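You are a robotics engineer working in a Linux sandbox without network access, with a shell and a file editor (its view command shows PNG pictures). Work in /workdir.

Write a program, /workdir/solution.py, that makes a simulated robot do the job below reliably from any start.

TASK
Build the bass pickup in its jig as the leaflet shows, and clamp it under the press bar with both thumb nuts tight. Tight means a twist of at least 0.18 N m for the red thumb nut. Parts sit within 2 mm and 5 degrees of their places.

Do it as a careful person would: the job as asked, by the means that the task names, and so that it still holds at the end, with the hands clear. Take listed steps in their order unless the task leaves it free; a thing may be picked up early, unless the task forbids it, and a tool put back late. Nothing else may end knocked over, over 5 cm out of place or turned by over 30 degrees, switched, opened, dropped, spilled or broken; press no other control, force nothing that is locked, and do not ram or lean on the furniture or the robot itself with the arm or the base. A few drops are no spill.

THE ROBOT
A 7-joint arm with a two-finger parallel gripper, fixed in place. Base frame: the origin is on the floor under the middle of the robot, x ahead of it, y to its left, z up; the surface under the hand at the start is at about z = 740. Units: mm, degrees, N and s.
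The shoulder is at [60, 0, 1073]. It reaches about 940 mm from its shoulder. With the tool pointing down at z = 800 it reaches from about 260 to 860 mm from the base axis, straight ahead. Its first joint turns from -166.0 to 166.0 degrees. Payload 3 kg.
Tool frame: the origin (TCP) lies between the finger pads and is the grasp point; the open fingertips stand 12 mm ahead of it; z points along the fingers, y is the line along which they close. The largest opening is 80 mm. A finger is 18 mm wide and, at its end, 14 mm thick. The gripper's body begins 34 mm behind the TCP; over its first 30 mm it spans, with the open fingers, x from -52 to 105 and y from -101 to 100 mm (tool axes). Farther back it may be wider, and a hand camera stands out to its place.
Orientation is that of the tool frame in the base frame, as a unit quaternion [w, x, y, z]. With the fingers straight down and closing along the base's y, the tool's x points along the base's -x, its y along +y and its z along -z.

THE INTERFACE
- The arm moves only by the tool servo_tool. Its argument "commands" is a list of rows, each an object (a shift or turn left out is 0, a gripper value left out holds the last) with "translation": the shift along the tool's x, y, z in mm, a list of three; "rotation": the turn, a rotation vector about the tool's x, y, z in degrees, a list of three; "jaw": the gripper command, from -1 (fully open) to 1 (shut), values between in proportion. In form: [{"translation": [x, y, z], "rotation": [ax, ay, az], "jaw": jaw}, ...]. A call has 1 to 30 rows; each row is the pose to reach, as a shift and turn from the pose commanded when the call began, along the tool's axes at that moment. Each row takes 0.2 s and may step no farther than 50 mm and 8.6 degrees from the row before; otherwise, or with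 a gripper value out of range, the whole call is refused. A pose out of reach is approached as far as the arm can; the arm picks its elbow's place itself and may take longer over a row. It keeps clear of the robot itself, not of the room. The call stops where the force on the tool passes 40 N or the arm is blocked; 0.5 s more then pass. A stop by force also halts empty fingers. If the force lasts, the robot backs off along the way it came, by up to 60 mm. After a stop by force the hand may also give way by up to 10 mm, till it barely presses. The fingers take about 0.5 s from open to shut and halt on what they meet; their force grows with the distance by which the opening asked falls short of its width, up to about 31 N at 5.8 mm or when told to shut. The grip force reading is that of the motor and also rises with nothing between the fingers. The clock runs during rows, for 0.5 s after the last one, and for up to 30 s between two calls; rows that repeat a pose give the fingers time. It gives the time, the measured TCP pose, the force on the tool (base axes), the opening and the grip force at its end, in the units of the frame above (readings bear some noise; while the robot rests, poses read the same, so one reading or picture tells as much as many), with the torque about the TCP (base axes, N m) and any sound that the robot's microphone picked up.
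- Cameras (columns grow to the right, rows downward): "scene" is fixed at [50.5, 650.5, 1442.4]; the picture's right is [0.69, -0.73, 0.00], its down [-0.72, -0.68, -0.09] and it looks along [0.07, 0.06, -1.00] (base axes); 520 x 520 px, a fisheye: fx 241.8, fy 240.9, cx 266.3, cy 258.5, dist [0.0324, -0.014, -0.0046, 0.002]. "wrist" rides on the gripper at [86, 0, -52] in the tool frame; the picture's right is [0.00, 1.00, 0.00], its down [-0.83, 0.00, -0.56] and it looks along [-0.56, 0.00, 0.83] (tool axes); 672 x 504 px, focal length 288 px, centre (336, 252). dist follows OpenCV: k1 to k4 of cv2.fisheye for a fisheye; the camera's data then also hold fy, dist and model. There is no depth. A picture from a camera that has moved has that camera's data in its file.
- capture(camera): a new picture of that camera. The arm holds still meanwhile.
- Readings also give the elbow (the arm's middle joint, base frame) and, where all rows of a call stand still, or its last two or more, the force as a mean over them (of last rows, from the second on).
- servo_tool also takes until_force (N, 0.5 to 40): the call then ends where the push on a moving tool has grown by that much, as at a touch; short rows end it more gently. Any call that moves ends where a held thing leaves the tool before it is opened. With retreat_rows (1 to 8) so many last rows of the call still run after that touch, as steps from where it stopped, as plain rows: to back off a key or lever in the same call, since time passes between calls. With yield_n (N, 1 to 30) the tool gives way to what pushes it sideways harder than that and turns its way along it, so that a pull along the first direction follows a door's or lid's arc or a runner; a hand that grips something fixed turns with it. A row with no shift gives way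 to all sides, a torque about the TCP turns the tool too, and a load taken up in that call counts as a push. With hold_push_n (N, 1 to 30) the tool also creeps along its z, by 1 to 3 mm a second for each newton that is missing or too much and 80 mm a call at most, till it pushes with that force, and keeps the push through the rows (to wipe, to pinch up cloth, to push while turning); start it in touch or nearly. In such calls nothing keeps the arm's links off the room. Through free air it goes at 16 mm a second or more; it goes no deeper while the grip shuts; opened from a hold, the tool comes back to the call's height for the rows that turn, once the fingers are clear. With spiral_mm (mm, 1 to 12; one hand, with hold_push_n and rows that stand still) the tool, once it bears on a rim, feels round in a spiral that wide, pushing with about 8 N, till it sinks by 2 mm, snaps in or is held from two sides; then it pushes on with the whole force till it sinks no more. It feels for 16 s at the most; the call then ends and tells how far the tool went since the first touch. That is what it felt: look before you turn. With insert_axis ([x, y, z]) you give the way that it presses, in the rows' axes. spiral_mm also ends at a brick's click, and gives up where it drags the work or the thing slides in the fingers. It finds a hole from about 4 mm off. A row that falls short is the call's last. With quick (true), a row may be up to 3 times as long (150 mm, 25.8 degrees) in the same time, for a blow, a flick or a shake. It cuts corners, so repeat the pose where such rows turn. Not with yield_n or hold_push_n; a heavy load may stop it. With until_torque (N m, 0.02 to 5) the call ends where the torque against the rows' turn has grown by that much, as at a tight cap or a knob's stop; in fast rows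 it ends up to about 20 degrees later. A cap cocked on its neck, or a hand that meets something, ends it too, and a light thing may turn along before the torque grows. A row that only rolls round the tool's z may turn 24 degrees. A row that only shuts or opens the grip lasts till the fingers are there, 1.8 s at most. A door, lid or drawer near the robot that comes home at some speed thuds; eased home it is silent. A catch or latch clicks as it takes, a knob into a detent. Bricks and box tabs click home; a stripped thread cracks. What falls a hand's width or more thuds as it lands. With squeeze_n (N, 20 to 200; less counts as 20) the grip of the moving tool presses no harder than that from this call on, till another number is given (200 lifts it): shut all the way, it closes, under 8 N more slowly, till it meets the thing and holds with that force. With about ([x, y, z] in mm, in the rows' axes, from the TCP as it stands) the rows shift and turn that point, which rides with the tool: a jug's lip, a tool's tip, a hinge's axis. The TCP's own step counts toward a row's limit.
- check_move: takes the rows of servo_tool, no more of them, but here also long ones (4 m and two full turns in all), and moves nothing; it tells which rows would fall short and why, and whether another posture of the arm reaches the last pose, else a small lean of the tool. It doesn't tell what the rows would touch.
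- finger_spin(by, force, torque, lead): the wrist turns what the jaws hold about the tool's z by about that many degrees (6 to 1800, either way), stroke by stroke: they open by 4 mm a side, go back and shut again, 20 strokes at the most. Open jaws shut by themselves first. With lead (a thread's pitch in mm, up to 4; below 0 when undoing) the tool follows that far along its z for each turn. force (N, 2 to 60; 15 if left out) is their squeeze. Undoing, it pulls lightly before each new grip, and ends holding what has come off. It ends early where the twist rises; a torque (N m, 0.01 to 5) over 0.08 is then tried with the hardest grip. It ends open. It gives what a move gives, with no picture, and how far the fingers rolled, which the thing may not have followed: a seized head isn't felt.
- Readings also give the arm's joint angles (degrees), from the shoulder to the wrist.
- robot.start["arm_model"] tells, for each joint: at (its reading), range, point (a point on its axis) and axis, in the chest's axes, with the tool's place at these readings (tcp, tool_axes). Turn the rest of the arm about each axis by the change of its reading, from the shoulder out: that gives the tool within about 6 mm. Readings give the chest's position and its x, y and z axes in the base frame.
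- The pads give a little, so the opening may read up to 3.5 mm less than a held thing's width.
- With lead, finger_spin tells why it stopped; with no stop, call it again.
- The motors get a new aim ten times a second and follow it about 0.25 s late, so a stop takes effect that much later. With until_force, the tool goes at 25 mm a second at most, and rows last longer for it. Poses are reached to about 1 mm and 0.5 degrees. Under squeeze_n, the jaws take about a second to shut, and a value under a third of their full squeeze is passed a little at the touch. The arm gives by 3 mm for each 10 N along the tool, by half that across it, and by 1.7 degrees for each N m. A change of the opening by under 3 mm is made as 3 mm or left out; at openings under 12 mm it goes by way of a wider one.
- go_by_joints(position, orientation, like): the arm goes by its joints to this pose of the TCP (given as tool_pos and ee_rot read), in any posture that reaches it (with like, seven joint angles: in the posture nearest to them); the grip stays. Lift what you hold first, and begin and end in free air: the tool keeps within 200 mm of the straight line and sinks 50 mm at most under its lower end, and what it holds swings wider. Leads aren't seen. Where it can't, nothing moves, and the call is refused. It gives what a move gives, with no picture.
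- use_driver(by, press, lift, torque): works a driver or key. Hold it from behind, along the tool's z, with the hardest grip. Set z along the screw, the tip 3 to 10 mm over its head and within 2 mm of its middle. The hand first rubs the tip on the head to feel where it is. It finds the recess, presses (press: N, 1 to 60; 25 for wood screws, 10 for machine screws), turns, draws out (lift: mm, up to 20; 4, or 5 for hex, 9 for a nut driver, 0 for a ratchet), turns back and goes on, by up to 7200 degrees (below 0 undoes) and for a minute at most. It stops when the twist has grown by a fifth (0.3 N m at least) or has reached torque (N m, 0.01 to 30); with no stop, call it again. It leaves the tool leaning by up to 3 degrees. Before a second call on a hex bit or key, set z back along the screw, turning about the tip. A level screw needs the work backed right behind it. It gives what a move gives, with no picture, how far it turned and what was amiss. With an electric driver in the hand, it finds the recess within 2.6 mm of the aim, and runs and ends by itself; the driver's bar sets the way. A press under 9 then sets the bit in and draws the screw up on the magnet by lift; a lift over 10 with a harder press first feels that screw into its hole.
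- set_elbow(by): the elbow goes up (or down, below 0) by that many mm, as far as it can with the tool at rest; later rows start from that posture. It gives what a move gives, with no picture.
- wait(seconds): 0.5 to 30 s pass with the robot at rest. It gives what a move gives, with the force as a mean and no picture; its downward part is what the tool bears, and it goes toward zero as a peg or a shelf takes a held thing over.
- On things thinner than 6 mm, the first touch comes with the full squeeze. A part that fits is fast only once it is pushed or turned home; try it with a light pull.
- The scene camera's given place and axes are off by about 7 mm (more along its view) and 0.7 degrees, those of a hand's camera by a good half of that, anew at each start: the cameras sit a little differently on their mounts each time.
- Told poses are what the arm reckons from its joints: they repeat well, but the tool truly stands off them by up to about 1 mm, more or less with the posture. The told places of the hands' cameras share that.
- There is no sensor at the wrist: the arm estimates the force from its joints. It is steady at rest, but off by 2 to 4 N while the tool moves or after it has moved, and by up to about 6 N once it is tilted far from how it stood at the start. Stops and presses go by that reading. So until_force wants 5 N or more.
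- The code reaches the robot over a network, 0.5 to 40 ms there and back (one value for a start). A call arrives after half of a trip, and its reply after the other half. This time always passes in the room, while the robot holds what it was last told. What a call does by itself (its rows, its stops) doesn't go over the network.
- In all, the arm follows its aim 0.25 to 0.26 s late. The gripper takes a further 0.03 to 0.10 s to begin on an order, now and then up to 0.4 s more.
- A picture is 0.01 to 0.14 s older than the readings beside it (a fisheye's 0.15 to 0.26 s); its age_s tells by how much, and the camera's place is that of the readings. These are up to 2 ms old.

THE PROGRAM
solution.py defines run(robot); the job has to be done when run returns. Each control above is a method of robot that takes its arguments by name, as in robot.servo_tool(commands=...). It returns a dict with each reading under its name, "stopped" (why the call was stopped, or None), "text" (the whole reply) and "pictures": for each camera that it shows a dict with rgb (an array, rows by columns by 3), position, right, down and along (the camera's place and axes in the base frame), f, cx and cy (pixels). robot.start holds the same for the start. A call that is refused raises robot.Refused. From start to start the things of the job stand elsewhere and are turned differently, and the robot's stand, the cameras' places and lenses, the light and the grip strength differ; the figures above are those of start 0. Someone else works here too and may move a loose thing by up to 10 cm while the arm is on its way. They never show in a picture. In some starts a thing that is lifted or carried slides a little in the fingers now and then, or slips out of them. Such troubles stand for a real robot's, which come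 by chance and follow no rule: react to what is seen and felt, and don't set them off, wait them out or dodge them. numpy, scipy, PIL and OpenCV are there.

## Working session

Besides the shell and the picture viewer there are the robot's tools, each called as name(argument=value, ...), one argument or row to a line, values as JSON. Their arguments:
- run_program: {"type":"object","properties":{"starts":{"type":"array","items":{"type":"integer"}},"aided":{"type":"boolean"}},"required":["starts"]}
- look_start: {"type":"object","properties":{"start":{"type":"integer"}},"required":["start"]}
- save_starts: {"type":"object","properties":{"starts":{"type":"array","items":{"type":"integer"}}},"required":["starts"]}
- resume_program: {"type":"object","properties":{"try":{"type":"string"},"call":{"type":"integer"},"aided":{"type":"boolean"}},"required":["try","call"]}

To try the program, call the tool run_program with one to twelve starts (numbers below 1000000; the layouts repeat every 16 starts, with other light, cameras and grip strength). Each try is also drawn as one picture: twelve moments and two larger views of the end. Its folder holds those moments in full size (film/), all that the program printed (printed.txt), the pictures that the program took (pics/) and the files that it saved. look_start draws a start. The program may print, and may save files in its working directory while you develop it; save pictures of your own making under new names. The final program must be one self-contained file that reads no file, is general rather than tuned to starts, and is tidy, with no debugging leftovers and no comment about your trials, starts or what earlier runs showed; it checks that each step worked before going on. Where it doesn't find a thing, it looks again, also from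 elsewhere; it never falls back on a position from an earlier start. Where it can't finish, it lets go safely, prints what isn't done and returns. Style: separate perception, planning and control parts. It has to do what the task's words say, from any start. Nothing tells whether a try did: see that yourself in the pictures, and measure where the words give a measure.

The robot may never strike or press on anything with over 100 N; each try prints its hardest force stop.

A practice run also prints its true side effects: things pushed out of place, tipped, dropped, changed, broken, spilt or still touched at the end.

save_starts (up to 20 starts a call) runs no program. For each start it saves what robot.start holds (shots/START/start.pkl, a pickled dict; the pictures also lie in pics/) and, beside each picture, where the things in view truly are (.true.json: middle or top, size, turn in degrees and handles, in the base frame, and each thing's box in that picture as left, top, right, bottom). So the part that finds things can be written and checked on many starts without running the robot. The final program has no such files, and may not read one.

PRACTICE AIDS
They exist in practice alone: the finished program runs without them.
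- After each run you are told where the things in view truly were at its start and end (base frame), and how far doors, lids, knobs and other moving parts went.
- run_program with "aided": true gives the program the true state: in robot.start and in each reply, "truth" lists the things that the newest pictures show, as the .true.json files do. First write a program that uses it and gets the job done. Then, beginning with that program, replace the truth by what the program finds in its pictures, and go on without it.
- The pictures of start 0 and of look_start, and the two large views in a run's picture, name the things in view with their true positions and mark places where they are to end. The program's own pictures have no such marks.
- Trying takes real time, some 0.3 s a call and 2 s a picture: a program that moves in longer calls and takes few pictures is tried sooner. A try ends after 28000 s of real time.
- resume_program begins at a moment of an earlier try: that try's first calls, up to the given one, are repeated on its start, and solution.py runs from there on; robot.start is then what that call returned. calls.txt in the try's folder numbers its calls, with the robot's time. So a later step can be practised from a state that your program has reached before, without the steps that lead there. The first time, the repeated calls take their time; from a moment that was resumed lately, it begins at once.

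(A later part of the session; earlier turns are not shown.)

```bash
cd /workdir && cat src/60_job.py dev/dbg.py dev/lg.sh dev/show.py dev/util.py
```

```text
# ======================================================================================================================
# The job
# ======================================================================================================================

@dataclass
class Step:
    shape: Shape
    base: int                     # the step whose part this one is set on, or None for the jig
    seat: np.ndarray              # in the frame of that part
    entry: float                  # how high over its seat the part comes clear of all that is below it


STEPS = ([Step(PLATE, None, shift(), 2.3)]
         + [Step(COIL, 0, shift(0, side * ROW_Y, PLATE.height), entry) for side, entry in ((1, 9.1), (-1, COIL.height))]
         + [Step(MAGNET, coil, shift(x), COIL.height) for coil in (1, 2) for x in BORE_X]
         + [Step(COVER, 0, shift(z=PLATE.height), MAGNET.height),
            Step(BAR, None, shift(z=SLEEVE_TOP), STUD_TOP - SLEEVE_TOP)]
         + [Step(NUT, None, shift(side * STUD_X, 0, SLEEVE_TOP + BAR.height), 11.1) for side in SIDES])

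# Tool poses in polar form from which the bench is seen; bearings count from the jig's.
SURVEY = ([(bearing, 400, 1020, 0, 0, 0) for bearing in (52, 17, -17, -52)]
          + [(bearing, 640, 980, 0, 0, 0) for bearing in (-62, -37, -12, 12, 37, 62)]
          + [(bearing, 740, 1000, 0, 0, 175) for bearing in (60, 36, 12, -12, -36, -60)])
# Yaw from the jig's bearing, lean and distance of the close views of the jig.
CLOSE_VIEWS = [(180, 5, 160), (180, -20, 170), (90, -25, 190), (90, 20, 170), (0, -10, 170), (0, 15, 160), (-70, -25, 190)]
CARRY_PACE = 25.0
NUT_ON_THREAD = 6.0               # how high over the bar a nut is when its thread meets the stud's


class Job:
    def __init__(self, robot):
        self.arm = Arm(robot)
        self.bench = self.outline = None
        self.held = None          # the part in the fingers, with its pose in the tool frame
        self.drift = np.eye(4)    # how far the arm's reckoning is off while the hand is over the jig

    # ---- Moving about ----

    def planner(self, without=None):
        return Planner(self.bench.things(without), self.bench.table_z)

    def go(self, goal, opening=None):
        """Takes the hand, and what it holds, to the goal by a clear way."""
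        load, pace = (self.held.solids(), CARRY_PACE) if self.held else ((), ROW_SHIFT)
        poses = self.planner().route(self.arm.pose, goal, max(opening or 0, self.arm.opening), load, pace)
        if poses is None:
            raise Setback('there is no clear way for the hand')
        self.arm.move(poses, opening)

    def look_from_above(self, polar):
        """A view from high over the bench, where nothing is in the way."""
        self.arm.move(sweep(to_polar(self.arm.pose), np.array(polar, float)), 80)
        self.arm.raise_elbow()
        return self.arm.look()

    def look_from(self, poses):
        """Views from those of the poses that the hand can get to."""
        views, planner = [], self.planner()
        for pose in poses:
            if planner.leeway(pose, 80) >= ROOMY and planner.route(self.arm.pose, pose, 80) is not None:
                self.go(pose, 80)
                views.append(self.arm.look())
        return views

    # ---- Finding things ----

    def find_jig(self):
        for radius, bearing in itertools.product((620, 450), (20, 45, 70, 95, -5, -30, -55, -80)):
            fit = fit_jig(self.look_from_above((bearing, radius, 980, 0, 0, 0)))
            if fit:
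                return fit.pose
        raise Stuck('the jig is not to be found')

    def survey(self, bearing):
        return [self.look_from_above(np.add(polar, (bearing, 0, 0, 0, 0, 0))) for polar in SURVEY]

    def take_stock(self):
        """Finds the jig, calibrates the camera on it, and finds the leaflet and all loose things."""
        jig, views = self.find_jig(), []
        for aside in (0, 10, -8):
            views += self.survey(bearing_of(jig) + aside)
            far = best_views(views, JIG, jig, 8)
            rough = calibrate(self.arm.camera, far, jig)
            leaflet = rough is not None and find_leaflet(views, rough, rough[2, 3] - JIG_HEIGHT)
            if leaflet:
                break
        else:
            raise Stuck('the jig and its leaflet are not clearly seen')
        self.bench = Bench(rough, leaflet)
        close = self.look_from([looking_at(rough[:3, 3], bearing_of(rough) + yaw, lean, away) for yaw, lean, away in CLOSE_VIEWS])
        jig = calibrate(self.arm.camera, far + close, rough)
        self.bench = Bench(rough if jig is None else jig, leaflet)
        self.bench.update(views, BENCH_AREA)
        self.outline = self.bench.outline()

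    def look_around(self, place):
        """Brings what is known of the things round this place up to date."""
        poses = []
        for spin in (-70, 0, 90, 175):
            spots = [from_polar([bearing_of(place), min(radius_of(place), 760) - inward, self.bench.table_z + 190, 0, 0, spin])
                     for inward in (0, 50, 100)]
            poses += [pose for pose in spots if self.planner().leeway(pose, 80) >= ROOMY][:1]
        self.bench.update(self.look_from(poses), square(place[:3, 3], 150))

    def search_bench(self, shape):
        for aside in (-10, 8):
            self.go(from_polar([bearing_of(self.arm.pose), 500, 1000, 0, 0, 0]), 80)
            self.bench.update(self.survey(bearing_of(self.bench.jig.pose) + aside), BENCH_AREA)
            if self.bench.lying_about(shape):
                return
        raise Stuck(f'no {shape.name} is to be found')

    def sight(self, thing):
        """Checks in a new picture that the thing is where it was, and sharpens its pose and those of its neighbours."""
        views = [self.arm.look()]
        if not self.bench.refit(thing, views):
            raise Setback(f'the {thing.shape.name} is no longer where it was')
        for other in self.bench.loose:
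            if other is not thing and distance(other.pose, thing.pose) < 60 + other.shape.half[0] + thing.shape.half[0]:
                self.bench.refit(other, views, 1.0)

    # ---- Taking and moving parts ----

    def over(self, tool, opening, thing):
        """The tool pose raised until the fingers are just clear of the thing and of any other loose one."""
        top = max(apply(pose, corners(a_box))[:, 2].max() for pose, a_box in thing.solids())
        return shift(z=max(top + 6, self.bench.table_z + SAFE_HEIGHT) - lowest_point(hand_solids(tool, opening))) @ tool

    def take(self, thing, grasp):
        """Grips and lifts a loose thing. Tells whether it did, as a close look may show that the grasp won't do."""
        arm, shape = self.arm, thing.shape
        self.go(self.over(thing.pose @ grasp.tool, grasp.opening, thing), grasp.opening)
        self.sight(thing)
        tool = thing.pose @ grasp.tool
        if self.planner(thing).leeway(tool, grasp.opening) < LEAST_GAP - 0.7:
            return False
        arm.settle(self.over(tool, grasp.opening, thing), 0.7)
        feel_bench = lowest_point(hand_solids(tool, grasp.opening)) < self.bench.table_z + 1
        if arm.lower(arm.pose[2, 3] - tool[2, 3], 2.0) > 2.5:
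            raise Setback(f'the fingers met something beside the {shape.name}')
        self.sight(thing)
        tool = thing.pose @ grasp.tool
        if feel_bench:
            arm.settle(shift(z=0.7) @ tool, 1.0)
            arm.lower(4.0, 0.5)
            arm.rise(0.7)
        else:
            arm.settle(tool, 0.8)
        arm.set_opening(0)
        if not -4.5 < arm.opening - 2 * shape.half[1] < 1.5:
            raise Setback(f'the fingers missed the {shape.name}')
        self.bench.loose.remove(thing)
        self.held = Thing(shape, as_gripped(shape, inverse(arm.pose) @ thing.pose))
        arm.rise(SAFE_HEIGHT + 2)
        self.measure_hold(arm.look(), 3.0 if tilt_of(inverse(POINT_DOWN) @ grasp.tool) > 3 else 1.0)
        return True

    def measure_hold(self, view, sway=1.0):
        shape = self.held.shape
        spread = (0.8 * sway, 0.5, 0.3 * sway, 0.7, 1.2 * sway, 0 if shape.round else 0.8)
        fit = fit_pose(shape, view.tool @ self.held.pose, [view], spread)
        if fit.quality > 0.35:
            self.held.pose = inverse(view.tool) @ fit.pose

    def let_go(self):
        self.arm.set_opening(self.arm.opening + 8)
        thing, self.held = Thing(self.held.shape, self.arm.pose @ self.held.pose), None
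        return thing

    def set_down(self):
        """Sets the held part down at a free place."""
        arm, hold = self.arm, self.held.pose
        place = self.planner().free_place(Thing(self.held.shape, arm.pose @ hold), hold, self.outline)
        if place is None:
            raise Stuck(f'there is no free place for the {self.held.shape.name}')
        self.go(shift(z=8) @ place @ inverse(hold))
        arm.lower(11.0)
        thing = self.let_go()
        thing.pose = level(*thing.pose[:2, 3], self.bench.table_z, yaw_of(thing.pose))
        self.bench.loose.append(thing)
        arm.rise(SAFE_HEIGHT)

    def drag(self, thing, poses):
        """Slides a flat thing over the bench under the shut fingertips."""
        arm, planned = self.arm, thing.pose
        self.go(self.over(poses[0], 0, thing), 50)
        self.sight(thing)
        if distance(thing.pose, planned) > 4:
            return
        arm.set_opening(0)
        arm.lower(arm.pose[2, 3] - poses[0][2, 3] - 4, 2.0)
        if not -5 < arm.lower(8.0) - 4 < 4:
            raise Setback(f'the fingertips did not land on the {thing.shape.name}')
        way = [shift(z=arm.pose[2, 3] - poses[0][2, 3]) @ pose for pose in poses]
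        arm.slide([pose for a, b in itertools.pairwise(way) for pose in line(a, b, 5)])
        thing.pose = level(*(thing.pose + arm.pose - poses[0])[:2, 3], self.bench.table_z, yaw_of(thing.pose))
        arm.rise(SAFE_HEIGHT)
        self.look_around(thing.pose)

    def bring_out(self, things):
        """Takes one of these things, or else drags one to where it can be taken. Tells whether there was a way."""
        for choose in (Planner.fitting_grasp, Planner.moving_grasp):
            for thing in things:
                grasp = choose(self.planner(thing), thing)
                if grasp:
                    self.take(thing, grasp)
                    return True
        for thing in things:
            poses = thing.shape is not MAGNET and self.planner(thing).drag(thing)
            if poses:
                self.drag(thing, poses)
                return True
        return False

    def fetch(self, shape):
        """Gets a part of this shape into the fingers, held as fitting it needs."""
        for _ in range(8):
            if not self.bench.lying_about(shape):
                self.search_bench(shape)
            self.arm.raise_elbow()
            things = sorted(self.bench.lying_about(shape), key=lambda thing: distance(thing.pose, self.bench.jig.pose))
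            neighbours = sorted((other for other in self.bench.loose if other.shape in PARTS and other not in things),
                                key=lambda other: distance(other.pose, things[0].pose))
            if not self.bring_out(things) and not self.bring_out(neighbours[:1]):
                raise Stuck(f'the {shape.name} is out of reach')
            if self.held and self.held.shape is shape and fit_for_fitting(self.held):
                return
            if self.held:
                self.set_down()
        raise Setback(f'no good hold of the {shape.name}')

    # ---- Fitting parts ----

    def seat_of(self, step):
        return (self.bench.jig if step.base is None else self.bench.built[step.base]).pose @ step.seat

    def look_at_jig(self):
        """A picture over the jig. Where it shows the fence, it also tells how far the arm's reckoning is off here."""
        view, jig = self.arm.look(), self.bench.jig
        held = [Thing(self.held.shape, view.tool @ self.held.pose)] if self.held else []
        solids = jig.solids()[2:] + solids_of(self.bench.built + held)
        fit = fit_pose(JIG, self.drift @ jig.pose, [view], (0.7, 0.7, 0.5, 0, 0, 0.2), solids, search=False)
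        if fit.quality > 0.7 and fit.share > 0.15:
            self.drift = fit.pose @ inverse(jig.pose)
        return view

    def line_up(self, pose):
        """Brings the held part to this pose over the jig, by sight."""
        self.measure_hold(self.look_at_jig())
        self.arm.settle(self.drift @ pose @ inverse(self.held.pose), 0.45)

    def height_over(self, seat):
        return (inverse(self.drift @ seat) @ self.arm.pose @ self.held.pose)[2, 3]

    def insert(self, step):
        """Lowers the held part into its seat, as far as the fingers can go."""
        arm, seat = self.arm, self.seat_of(step)
        hover = seat @ shift(z=step.entry + 2.5)
        self.go(shift(z=6) @ self.drift @ hover @ inverse(self.held.pose))
        arm.move_to(self.drift @ hover @ inverse(self.held.pose))
        for attempt in range(3):
            self.line_up(hover)
            end = NUT_ON_THREAD if step.shape is NUT else self.planner().lowest_hold(self.held, seat)
            arm.lower(self.height_over(seat) - end + (2.0 if end < 1 or step.shape is NUT else 0))
            if self.height_over(seat) > end + 1.2:
                arm.lower(self.height_over(seat) - end + 0.5)
            if self.height_over(seat) > end + 1.2 and attempt:
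                arm.feel_for_hole()
            if self.height_over(seat) < end + 1.2:
                return
            arm.move_to(self.drift @ hover @ inverse(self.held.pose), pace=5.0)
        raise Setback(f'the {step.shape.name} did not go in')

    def seen_in_place(self, step):
        """The pose of the step's part if a picture shows it in its seat, else None."""
        seat, shape = self.seat_of(step), step.shape
        self.go(shift(z=max(shape.height, 14) + FINGERTIP + 22) @ seat @ POINT_DOWN, 80)
        self.bench.built.append(Thing(shape, seat))
        view = self.look_at_jig()
        self.bench.built.pop()
        spread = (0.4, 0.4, 2, 0, 0, 0) if shape.round else (0.5, 0.5, 1.5, 1, 1, 0.5)
        fit = fit_pose(shape, self.drift @ seat, [view], spread, solids_of(self.bench.things()))
        off = step_between(self.drift @ seat, fit.pose)
        if fit.quality < 0.4 or np.linalg.norm(off[:3]) > 1.8 or np.linalg.norm(off[3:]) > 3:
            return None
        fit = fit_pose(shape, self.drift @ seat, [view], (0.3, 0.3, 0, 0, 0, 0 if shape.round else 0.3),
                       solids_of(self.bench.things()), search=False)
        return inverse(self.drift) @ fit.pose

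    def screw_on(self):
        """Runs the held nut down until it bears on the bar."""
        for _ in range(6):
            if self.arm.spin(0.3):
                break
        self.held = None

    def recover(self):
        """Frees the hand after a setback, and looks where things are now."""
        arm, place = self.arm, self.arm.pose
        if self.held and arm.opening < 2 * self.held.shape.half[1] - 4.5:
            self.held = None
        if not self.held:
            arm.set_opening(min(80, arm.opening + 8) if arm.opening > 5 else 14)
        arm.follow(line(arm.pose, shift(z=SAFE_HEIGHT) @ arm.pose, 10))
        if self.held:
            self.set_down()
        self.look_around(place)

    def build(self, step):
        """Fits one part, and tries again after any setback."""
        for attempt in range(10):
            try:
                if attempt:
                    self.recover()
                pose = self.seen_in_place(step) if attempt else None
                if pose is None:
                    self.fetch(step.shape)
                    self.insert(step)
                    self.screw_on() if step.shape is NUT else self.let_go()
                    pose = self.seen_in_place(step)
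                if pose is None:
                    raise Setback(f'the {step.shape.name} is not seen in its place')
                self.bench.built.append(Thing(step.shape, pose))
                return
            except Setback as setback:
                print(f'Trying again: {setback}.')
        raise Stuck(f'the {step.shape.name} could not be fitted')

    def withdraw(self):
        self.arm.follow(line(self.arm.pose, shift(z=100) @ self.arm.pose, 15))


def run(robot):
    job = Job(robot)
    try:
        job.take_stock()
        for step in STEPS:
            job.build(step)
        print('The pickup is built and clamped.')
    except Stuck as stuck:
        print(f'Not done: {stuck}.')
    job.withdraw()
import pickle, time, traceback
np.set_printoptions(precision=1, suppress=True, linewidth=220)
_log = open('log.txt', 'w'); _n = [0]; _depth = [0]; _calls = [0]
def log(*a): print(' ' * _depth[0], *a, file=_log, flush=True)
def _short(x):
    if isinstance(x, Thing): return f'{x.shape.name}@{x.pose[:3, 3]}/y{yaw_of(x.pose):.0f}/t{tilt_of(x.pose):.0f}'
    if isinstance(x, Shape): return x.name
    if isinstance(x, Step): return x.shape.name
    if isinstance(x, Grasp): return f'G{x.tool[:3, 3]} y{yaw_of(x.tool @ POINT_DOWN):.0f} t{tilt_of(x.tool @ POINT_DOWN):.0f} o{x.opening:.0f}'
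    if isinstance(x, np.ndarray) and x.shape == (4, 4): return str(x[:3, 3])
    if isinstance(x, (float, np.floating)): return f'{x:.1f}'
    if isinstance(x, (list, tuple)): return f'[{len(x)}]'
    if isinstance(x, View): return 'view'
    return str(x)[:30]
def _wrap(cls, name):
    f = getattr(cls, name)
    def g(self, *a, **k):
        log(f'{name}({", ".join(map(_short, a))}) #{_calls[0]}'); _depth[0] += 1
        try:
            r = f(self, *a, **k)
            if r is not None and not isinstance(r, list): log('->', _short(r))
            return r
        except Exception as e:
            if not hasattr(e, 'told'): e.told = 1; log('!!', repr(e))
            raise
        finally: _depth[0] -= 1
    setattr(cls, name, g)
for _m in 'take_stock look_around search_bench take set_down drag insert seen_in_place screw_on recover build let_go tighten press_home twist_on'.split():
    if hasattr(Job, _m): _wrap(Job, _m)
for _m in 'lower feel_for_hole slide spin'.split(): _wrap(Arm, _m)
_look = Arm.look
def look(self):
    v = _look(self); _calls[0] += 1; v.n = _n[0]; _n[0] += 1
    pickle.dump(dict(png=cv2.imencode('.png', v.image.astype(np.uint8))[1], f=v.focal, cx=v.centre[0] + .5, cy=v.centre[1] + .5, tool=v.tool, opening=v.opening, mount=v.camera.mount), open(f'v_{v.n:03d}.pkl', 'wb'))
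    return v
Arm.look = look
_read = Arm.read
def read(self, reply):
    _read(self, reply); _calls[0] += 1 if hasattr(self, 'began') else 0; self.began = 1
    extra = [l for l in self.text.split('\n') if ': [' not in l and not l.startswith(('time_s', 'grip_width', 'gripper_force', 'chest'))]
    if extra or self.stopped: log('   *', f"t{reply['time_s']:.0f}", self.pose[:3, 3], 'F', self.force, 'o', self.opening, str(extra)[:260])
Arm.read = read
_fit = fit_pose
def fit_pose(shape, guess, views, spread, solids=(), search=True):
    r = _fit(shape, guess, views, spread, solids, search)
    who = traceback.extract_stack(limit=2)[0].name
    if who in ('measure_hold', 'seen_in_place', 'look_at_jig') or (who == 'refit' and spread[0] > 1.5):
        log(f'fit {who} v{getattr(views[0], "n", -1)} {shape.name} q{r.quality:.2f} s{r.share:.2f}', step_between(guess, r.pose))
    return r
_update = Bench.update
def update(self, views, area):
    before = list(self.loose); _update(self, views, area)
    same = lambda t, ts: any(u.shape is t.shape and distance(u.pose, t.pose) < 4 for u in ts)
    log('update', [v.n for v in views][::max(1, len(views) - 1)], 'new:', [_short(t) for t in self.loose if not same(t, before)], 'gone:', [_short(t) for t in before if not same(t, self.loose)])
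Bench.update = update
_elbow = Arm.raise_elbow
def raise_elbow(self):
    j, p = self.joints, self.pose; _elbow(self)
    if j is not self.joints: log('elbow', j, self.joints, step_between(p, self.pose)[:3])
Arm.raise_elbow = raise_elbow
_run = run
def run(robot):
    t = time.time()
    try: _run(robot)
    except Exception: log(traceback.format_exc()); raise
    finally: print('real time %.0f s, %d calls, %d pictures' % (time.time() - t, _calls[0], _n[0]))
#!/bin/bash
# lg.sh run [from] [to]
sed -e "s/, 'stops so far[^']*'//; s/'stops so far[^']*'\(, \)\?//" runs/$1*/log.txt | grep -v "\[\]$\|look_at_jig\|elbow\|far as the arm can: row 1'\]" | sed -e 's/(the readings are from after the stop); the commanded pose is now the measured one//; s/^ *//' | cut -c1-${W:-170} | sed -n "${2:-1},${3:-2000}p"
"""show.py run names... [-r x0,y0,x1,y1] [-s scale] [-c cols]"""
import sys; sys.path.insert(0,'/workdir/dev')
from util import *
import argparse
ap = argparse.ArgumentParser(); ap.add_argument('run'); ap.add_argument('f', nargs='+'); ap.add_argument('-c', type=int, default=3); ap.add_argument('-s', type=float, default=1); ap.add_argument('-g', type=float, default=0.8); ap.add_argument('-r', default='0,0,672,504')
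a = ap.parse_args(); x0, y0, x1, y1 = map(int, a.r.split(','))
ims=[]
for n in a.f:
    d = pickle.load(open(glob.glob(f'/workdir/runs/{a.run}*/v_{n.zfill(3) if n.isdigit() else n}.pkl')[0],'rb')); im = np.ascontiguousarray((cv2.imdecode(d['png'], 1) if 'png' in d else d['rgb'])[y0:y1, x0:x1]); cv2.putText(im, n, (2, 10), 0, 0.35, (255, 255, 0), 1, cv2.LINE_AA); ims.append(im)
sheet(ims, '/workdir/view/a.png', a.c, a.s, a.g)
import glob, pickle, sys, numpy as np, cv2
sys.path.insert(0, '/workdir/dev')
from sheet import sheet
def source(names=None):
    return ''.join(open(f).read() for f in sorted(glob.glob('/workdir/src/*.py')) if names is None or any(n in f for n in names))
def load_lib(g):
    import types
    m = types.ModuleType('lib'); sys.modules['lib'] = m
    open('/tmp/lib.py', 'w').write(source())
    exec(compile(source(), '/tmp/lib.py', 'exec'), m.__dict__)
    g.update({k: v for k, v in m.__dict__.items() if not k.startswith('__')}); return m
def draw(view, things, scale=3, margin=25, solids=(), gamma=0.8, full=False, text=None):
    import lib
    pts = [lib.Edges(view, s, p, solids).pixels for s, p in things]
    allp = np.vstack(pts) if pts else np.zeros((0, 2))
    if full or not len(allp): lo, hi = np.array([0, 0]), np.array([672, 504])
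    else: lo = np.maximum(allp.min(0) - margin, 0).astype(int); hi = np.minimum(allp.max(0) + margin, [672, 504]).astype(int)
    im = cv2.resize((255 * (view.image[lo[1]:hi[1], lo[0]:hi[0]].clip(0, 255) / 255) ** gamma).astype(np.uint8), None, fx=scale, fy=scale, interpolation=cv2.INTER_CUBIC)
    for k, uv in enumerate(pts):
        for a in (uv - lo + 0.5) * scale - 0.5: cv2.circle(im, (int(a[0] * 16), int(a[1] * 16)), int(8 + 5 * scale), [(0, 255, 0), (255, 0, 255), (0, 255, 255)][k % 3], -1, cv2.LINE_AA, 4)
    if text: cv2.putText(im, text, (3, 14), 0, 0.5, (255, 255, 0), 1, cv2.LINE_AA)
    return im
def load_view(path, camera=None):
    import lib
    d = pickle.load(open(path, 'rb'))
    if 'png' in d: d['rgb'] = cv2.imdecode(d['png'], 1)
    if camera is None:
        camera = lib.Camera(); camera.mount = d['mount']
    return lib.View(d, d['tool'], d['opening'], camera)
```

View /workdir/start0/pics/000_wrist.png

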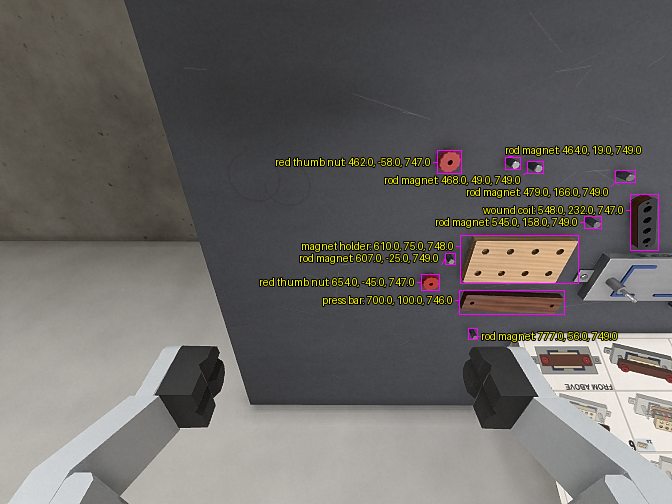

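```bash
cd /workdir && ls runs view shots | head -80 && ls runs/012_start0 | grep -v "^v_" && cat runs/012_start0/printed.txt | tail -30 && cat dev/build.py dev/inv.py dev/t11.py dev/t15.py dev/truth.py
```

```text
runs:
002_start0
003_start0
003_start3
004_start0
005_start0
005_start1
005_start2
005_start3
005_start4
005_start5
005_start6
005_start7
006_start10
006_start11
006_start12
006_start13
006_start14
006_start15
006_start8
006_start9
007_start8
008_start8
009_start8
010_start8
011_start8
012_start0

shots:
0
1
10
11
12
13
14
15
2
3
4
5
6
7
8
9

view:
a.png
b.png
g0.png
g1.png
g2.png
g3.png
leaf0.png
leaf1.png
calls.txt
film
film.png
log.txt
pics
printed.txt
solution.py
Trying again: a move fell short (stopped in row 7: the force on the tool passed its limit at 52 N (the readings are from after the stop); the commanded pose is now the measured one).
Trying again: the magnet is no longer where it was.
Trying again: the magnet did not go in.
Not done: no magnet is to be found.
real time 604 s, 431 calls, 138 pictures
"""build.py [extra.py ...]: solution.py = src/*.py + extras"""
import sys; sys.path.insert(0,'/workdir/dev')
from util import source
open('/workdir/solution.py','w').write(source()+''.join('\n\n'+open(f).read() for f in sys.argv[1:]))
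compile(open('/workdir/solution.py').read(),'solution.py','exec')
import pickle, lib, numpy as np, cv2
S={x.name:x for x in (lib.JIG,lib.HOLDER,lib.REST)+lib.PARTS}; S['LEAF']=lib.LEAFLET
INV={**pickle.load(open('/workdir/dev/inv0.pkl','rb')),**pickle.load(open('/workdir/dev/inv1.pkl','rb'))}
def things(s): return [lib.Thing(S[n],p.copy()) for n,p in INV[s]]
COL={'jig':(150,150,255),'magnet holder':(200,160,100),'plate rest':(200,160,100),'baseplate':(255,255,0),'coil':(0,255,0),'magnet':(255,255,255),'cover':(255,220,200),'press bar':(180,90,60),'thumb nut':(255,0,0),'leaflet':(120,120,120)}
def plot(ts,text='',k=0.4,extra=()):
    im=np.zeros((int(1050*k),int(1400*k),3),np.uint8)
    P=lambda p:np.c_[(900-np.atleast_2d(p)[:,1])*k,(1000-np.atleast_2d(p)[:,0])*k]
    c=P([60,0])[0].astype(int); cv2.circle(im,tuple(int(v) for v in c),int(792*k),(70,70,70))
    for col,solids in [(COL[t.shape.name],t.solids()) for t in ts]+list(extra):
        for pose,b in solids:
            h=cv2.convexHull((P(lib.apply(pose,lib.corners(b)))*16).astype(np.int32)); cv2.polylines(im,[h],True,col,1,cv2.LINE_AA,4)
    cv2.putText(im,text,(5,20),0,0.6,(255,255,255)); return im
import sys; sys.path.insert(0,'dev')
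from util import *; m=load_lib(globals()); import inv, time
np.set_printoptions(precision=0,suppress=True,linewidth=200)
old=dict(m.__dict__); exec(open('/tmp/old_reach.py').read(),old)
if len(sys.argv)<2:
  for p in ([10,600,760,0,0,70],[10,600,760,10,15,170],[50,800,760,20,-20,-60],[0,330,760,0,0,70],[0,740,760,0,-35,0]): print(old['arm_joints'](from_polar(np.array(p,float))),arm_joints(from_polar(np.array(p,float))))
for s in (range(16) if len(sys.argv)<2 else map(int,sys.argv[1:])):
    ts=inv.things(s); jig=ts[0].pose; tz=jig[2,3]-JIG_HEIGHT; t0=time.time(); msg=''
    outline=cv2.convexHull(np.vstack([apply(t.pose,corners(t.shape.boxes[0]))[:,:2] for t in ts if t.shape is not LEAFLET]).astype(np.float32))
    jig=facing_like(jig,turn(z=bearing_of(jig)+45))
    for shape in PARTS:
        while (c:=[t for t in ts if t.shape is shape]):
            P={t:Planner([o for o in ts if o is not t],tz) for t in c}
            G={t:P[t].fitting_grasp(t) for t in c}
            th=min(c,key=lambda t:G[t] is None); p=P[th]; g=G[th]
            over=jig@shift(z=50)@grip(shape,5).tool
            if g is None:
                g=p.moving_grasp(th); d=p.drag(th) if shape is not MAGNET and not g else None
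                msg+=f'\n   {shape.name} r{radius_of(th.pose):.0f}'
                if g:
                    tool=th.pose@g.tool; hold=inverse(g.tool); pl=p.free_place(th,hold,outline)
                    msg+=f' shift[{g.tool[:3,3]} {step_between(POINT_DOWN,turn(z=-yaw_of(g.tool@POINT_DOWN))@g.tool)[3:5]} lee {p.leeway(tool,g.opening):.0f}/{g.opening:.0f} {p.route(over,tool,g.opening) is not None}'
                    if pl is not None: msg+=f' to r{radius_of(pl):.0f} d{distance(pl,th.pose):.0f} {p.route(tool,pl@g.tool,10,[(hold,b) for b in shape.boxes]) is not None}]'
                    else: msg+=' NOPLACE]'
                if d: msg+=f' drag[{len(d)} {distance(d[0],d[-1]):.0f} {to_polar(d[0])[3:]} {Planner(ts,tz).route(over,d[0],0) is not None}]'
                if not g and not d: msg+=' NONE'
            else:
                tool=th.pose@g.tool
                if p.route(over,tool,g.opening) is None or p.route(tool,over,g.opening,[(inverse(g.tool),b) for b in shape.boxes]) is None: msg+=f'\n   {shape.name} NOROUTE'
            ts.remove(th)
    print(s,'%.0fs'%(time.time()-t0),msg,flush=True)
import sys; sys.path.insert(0,'dev')
from util import *; m=load_lib(globals()); import inv
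np.set_printoptions(precision=1,suppress=True,linewidth=200)
vs=[load_view(f) for f in sorted(glob.glob('runs/012*/v_*.pkl'))]
others=[t for t in inv.things(0) if t.shape not in (PLATE,COIL,MAGNET)]
for name,V,area in (('local',vs[62:66],square(np.array([633,270.]),150)),('survey',vs[106:122],BENCH_AREA),('survey2',vs[122:138],BENCH_AREA),('first',vs[1:17],BENCH_AREA)):
    for ap in APPEARANCES[-2:]:
        print(name,[(round(t.score,2),round(t.q,2),apply(t.pose,(0,0,9.5)).round().tolist()) for t in find_things(ap,V,area,740,others,4)])
t=find_things(APPEARANCES[-1],vs[62:66],square(np.array([560,280.]),30),740,others,1)[0]
ims=[]
for v in vs[62:]:
    if distance(v.eye,t.pose)<170 and v.shows(t.pose[None,:3,3])[0]:
        f=fit_pose(MAGNET,t.pose,[v],resting_spread(MAGNET,t.pose,2)); print('%.2f'%f.quality,step_between(t.pose,f.pose)); ims.append(draw(v,[(MAGNET,f.pose)],3,8))
sheet(ims[:6],'view/a.png',6)
import json,glob,numpy as np
def truth(s):
    things=[]
    for f in sorted(glob.glob(f'/workdir/shots/{s%16}/pics/*.true.json')):
        for t in json.load(open(f))['things']:
            if not any(u['name']==t['name'] and u['centre']==t['centre'] for u in things): things.append(t)
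    return things
```

View /workdir/view/leaf0.png

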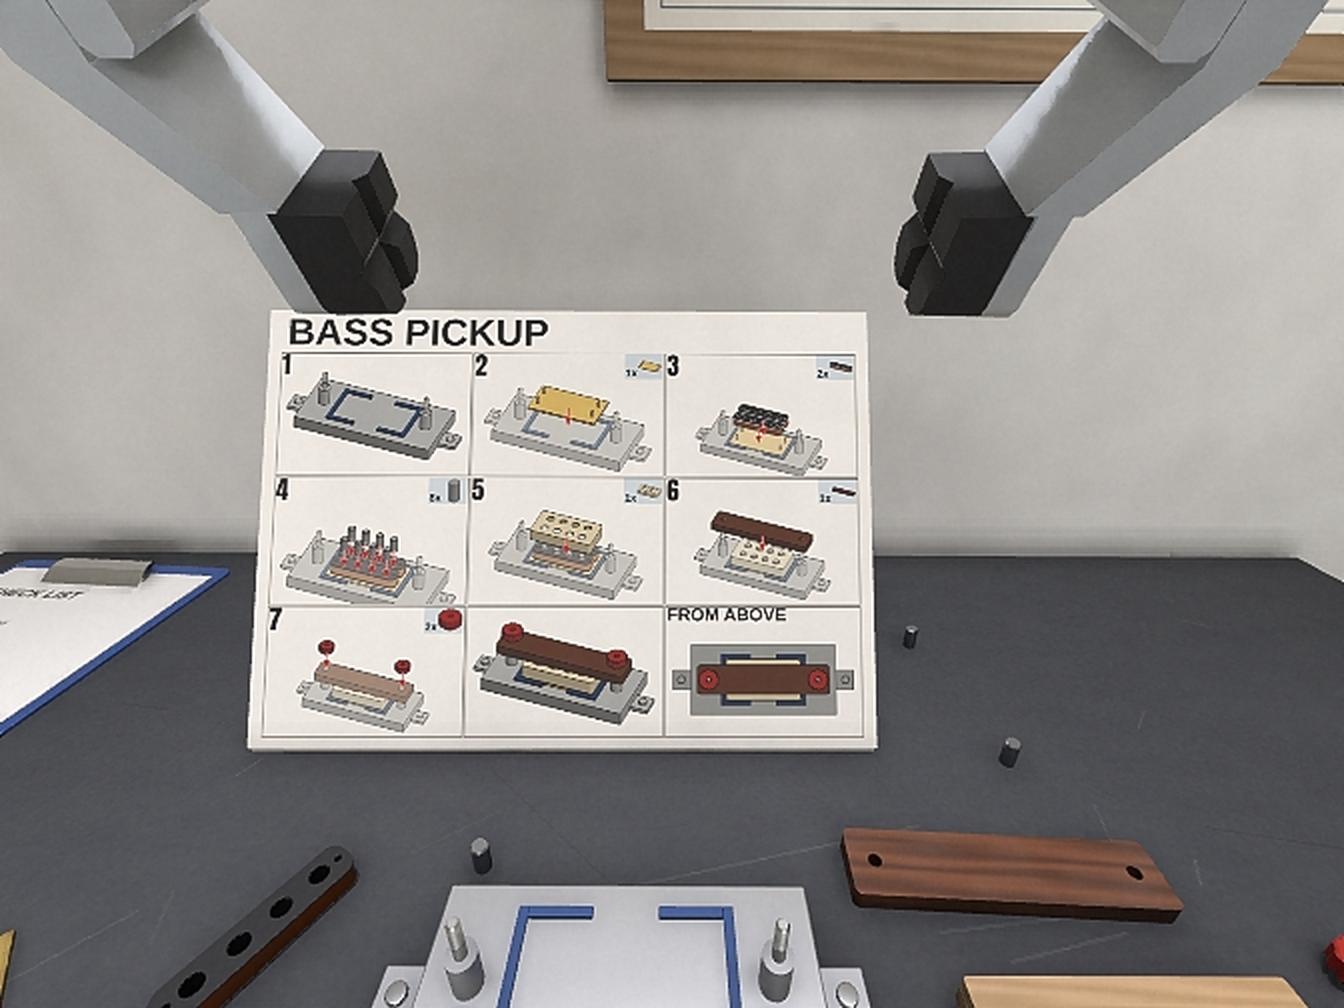

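```bash
cd /workdir && W=150 bash dev/lg.sh 012 | head -150
```

```text
take_stock() #0
build(baseplate) #56
drag(baseplate@[623.8 624.8 740.4]/y129/t0, [11]) #57
fit refit v24 baseplate q0.81 s1.00 [ 0.3 -0.5 -0.2  0.  -0.  -0. ]
lower(21.2, 2.0) #60
-> -0.2
lower(8.0) #61
-> 4.4
slide([23]) #62
-> True
look_around([546.3 600.9 740.1]) #64
take(baseplate@[547.8 601.4 740.4]/y129/t0, G[-0.   0.  12.6] y0 t0 o65) #73
fit refit v29 baseplate q0.85 s1.00 [ 0.6 -0.2 -0.3  0.   0.  -0. ]
lower(26.0, 2.0) #76
-> 1.0
fit refit v30 baseplate q0.88 s1.00 [ 0.   0.2  0.3 -0.  -0.  -0. ]
lower(4.0, 0.5) #78
-> 2.7
fit measure_hold v31 baseplate q0.85 s0.91 [-0.1  0.  -0.2  0.1  0.   0.2]
-> True
insert(baseplate) #83
fit measure_hold v32 baseplate q0.82 s0.91 [ 0.  -0.1 -0.  -0.   0.  -0.1]
lower(7.2) #88
-> 1.4
let_go() #89
-> baseplate@[646.2 300.4 755.9]/y90/t0
seen_in_place(baseplate) #90
fit seen_in_place v33 baseplate q0.90 s0.89 [ 0.4 -0.4 -0.5  0.  -0.2  0. ]
fit seen_in_place v33 baseplate q0.81 s0.89 [ 0.  -0.3 -0.  -0.   0.  -0.1]
-> [645.7 299.5 756.5]
build(coil) #92
take(coil@[548.2 231.4 740.1]/y30/t0, G[-0.  0. 21.] y0 t0 o36) #93
fit refit v34 coil q0.90 s1.00 [ 0.2  0.3 -0.  -0.   0.  -0.2]
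lower(18.7, 2.0) #97
-> -0.5
fit refit v35 coil q0.94 s1.00 [-0.1 -0.3  0.1  0.  -0.   0. ]
fit measure_hold v36 coil q0.91 s0.94 [ 0.1 -0.   0.   0.  -0.1 -0.1]
-> True
insert(coil) #103
fit measure_hold v37 coil q0.94 s0.94 [ 0.  0. -0.  0.  0.  0.]
lower(13.1) #108
-> 1.4
let_go() #109
-> coil@[634.4 299.2 757.3]/y90/t1
seen_in_place(coil) #110
fit seen_in_place v38 coil q0.94 s1.00 [-0.1 -0.3 -0.4  0.3  0.   0. ]
fit seen_in_place v38 coil q0.94 s1.00 [-0.4 -0.4 -0.   0.   0.   0. ]
-> [634.9 299.2 759.4]
build(coil) #112
take(coil@[669.5 475.7 740.2]/y149/t0, G[ 3.  0. 21.] y0 t0 o36) #112
* t188 [656.9 383.7 793.9] F [-2.2 -2.5  1.9] o 42.9 ['stopped in row 7: the force on the tool passed its limit at 52 N ']
!! Setback('a move fell short (stopped in row 7: the force on the tool passed its limit at 52 N )')
recover() #113
look_around([656.9 383.7 793.9]) #115
seen_in_place(coil) #123
fit seen_in_place v43 coil q0.23 s1.00 [ 0.1 -1.   2.6  0.9 -0.1  0.1]
take(coil@[669.3 475.7 740.2]/y148/t0, G[ 3.  0. 21.] y0 t0 o36) #125
fit refit v44 coil q0.96 s1.00 [ 0.3 -0.5  0.1  0.   0.   0.1]
lower(17.8, 2.0) #128
-> -0.0
fit refit v45 coil q0.94 s1.00 [ 0.1  0.4 -0.1 -0.   0.  -0. ]
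fit measure_hold v46 coil q0.96 s0.93 [-0.1  0.   0.   0.   0.  -0.2]
-> True
insert(coil) #133
fit measure_hold v47 coil q0.93 s0.93 [-0.  -0.  -0.   0.1 -0.   0. ]
lower(10.5) #138
-> -0.6
let_go() #139
-> coil@[657.1 299.5 764.8]/y90/t0
seen_in_place(coil) #140
fit seen_in_place v48 coil q0.96 s0.90 [ 0.2  0.8 -0.1 -0.5  0.2 -0.2]
fit seen_in_place v48 coil q0.84 s0.90 [ 0.   0.8 -0.  -0.   0.  -0. ]
-> [656.1 299.5 759.4]
build(magnet) #142
take(magnet@[706.5 381.7 740. ]/y0/t0, G[ 0. -0. 23.] y180 t0 o24) #142
fit refit v49 magnet q0.54 s1.00 [-0.6 -1.  -0.  -0.   0.   0. ]
lower(16.8, 2.0) #146
-> -0.2
fit refit v50 magnet q0.39 s1.00 [ 0.8  0.2  0.  -0.   0.  -0. ]
!! Setback('the magnet is no longer where it was')
recover() #148
look_around([705.5 380.8 762.7]) #150
seen_in_place(magnet) #159
fit seen_in_place v55 magnet q0.27 s0.63 [ 0.1  0.   4.  -0.   0.  -0. ]
take(magnet@[706.5 380.8 740.1]/y0/t0, G[ 0. -0. 23.] y180 t0 o24) #162
fit refit v56 magnet q0.50 s1.00 [-0.6  0.2 -0.  -0.   0.   0. ]
lower(15.8, 2.0) #165
-> 0.2
fit refit v57 magnet q0.42 s1.00 [ 1.2 -0.2 -0.   0.   0.  -0. ]
fit measure_hold v58 magnet q0.50 s0.52 [ 1.5  0.1  0.3 -0.1  1.3  0. ]
-> True
insert(magnet) #171
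fit measure_hold v59 magnet q0.49 s0.52 [-0.2  0.3 -0.1 -0.1  0.5  0. ]
lower(12.2) #176
* t282 [635.9 269.4 796.4] F [0.1 0.8 0.1] o 8.5 ["stopped in row 8: the force on the tool changed by as much as was asked; the commanded pose now lie
-> 10.1
lower(10.6) #177
* t283 [636.  269.4 796.4] F [0.2 0.7 0.2] o 8.5 ["stopped in row 4: the force on the tool changed by as much as was asked; the commanded pose now lie
-> 10.6
fit measure_hold v60 magnet q0.57 s0.49 [-0.3  0.1 -0.1 -0.2  0.5  0. ]
lower(12.4) #180
* t286 [635.4 269.  796.5] F [-0.5  0.7  0.4] o 8.5 ["stopped in row 6: the force on the tool changed by as much as was asked; the commanded pose now 
-> 10.0
lower(10.5) #181
* t287 [635.5 269.  796.5] F [0.  1.  0.4] o 8.5 ["stopped in row 5: the force on the tool changed by as much as was asked; the commanded pose now lie
-> 10.5
feel_for_hole() #182
fit measure_hold v61 magnet q0.34 s0.49 [ 1.2 -0.2  0.3  0.1  0.5 -0. ]
lower(12.2) #187
* t310 [635.8 268.8 793.7] F [ 0.  -0.2 -0.4] o 8.5 ["stopped in row 10: the force on the tool changed by as much as was asked; the commanded pose now
-> 7.1
lower(7.6) #188
* t312 [635.8 268.8 793.7] F [-0.1  0.4 -0.5] o 8.5 ["stopped in row 4: the force on the tool changed by as much as was asked; the commanded pose now 
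-> 7.6
feel_for_hole() #189
!! Setback('the magnet did not go in')
recover() #191
set_down() #192
lower(11.0) #193
-> 0.3
let_go() #194
-> magnet@[559.6 279.4 737.3]/y90/t0
look_around([633.4 270.1 794.6]) #196
update [62, 65] new: [] gone: ['magnet@[559.6 279.4 740.1]/y90/t0']
seen_in_place(magnet) #204
fit seen_in_place v66 magnet q0.23 s0.63 [ 0.1 -0.1  3.7  0.   0.   0. ]
take(magnet@[545.8 157.9 740. ]/y0/t0, G[ 0. -0. 23.] y105 t0 o24) #207
fit refit v67 magnet q0.64 s1.00 [-0.5 -0.6 -0.   0.   0.  -0. ]
lower(16.2, 2.0) #210
-> 0.2
fit refit v68 magnet q0.54 s1.00 [ 0.1  0.5 -0.   0.   0.   0. ]
fit measure_hold v69 magnet q0.56 s0.49 [ 0.4  0.   0.   0.   0.  -0. ]
-> True
insert(magnet) #215
fit measure_hold v70 magnet q0.38 s0.52 [ 0.   0.3 -0.  -0.   0.2  0. ]
lower(13.4) #220
-> -0.1
let_go() #221
-> magnet@[634.2 270.9 762.6]/y90/t0
seen_in_place(magnet) #222
fit seen_in_place v71 magnet q0.88 s0.54 [-0.2  0.2 -1.3 -0.  -0.  -0. ]
fit seen_in_place v71 magnet q0.30 s0.57 [-0.1 -0.1 -0.   0.  -0.   0. ]
-> [634.9 270.6 759.4]
build(magnet) #224
take(magnet@[479.3 165.9 740. ]/y0/t0, G[-0. -0. 23.] y90 t0 o24) #224
fit refit v72 magnet q0.62 s1.00 [ 0.5 -0.2 -0.1  0.   0.   0. ]
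lower(16.1, 2.0) #227
-> 0.1
fit refit v73 magnet q0.62 s1.00 [-0.2 -0.7 -0.   0.  -0.  -0. ]
fit measure_hold v74 magnet q0.70 s0.49 [ 1.   0.   0.3 -0.   1.6  0. ]
```

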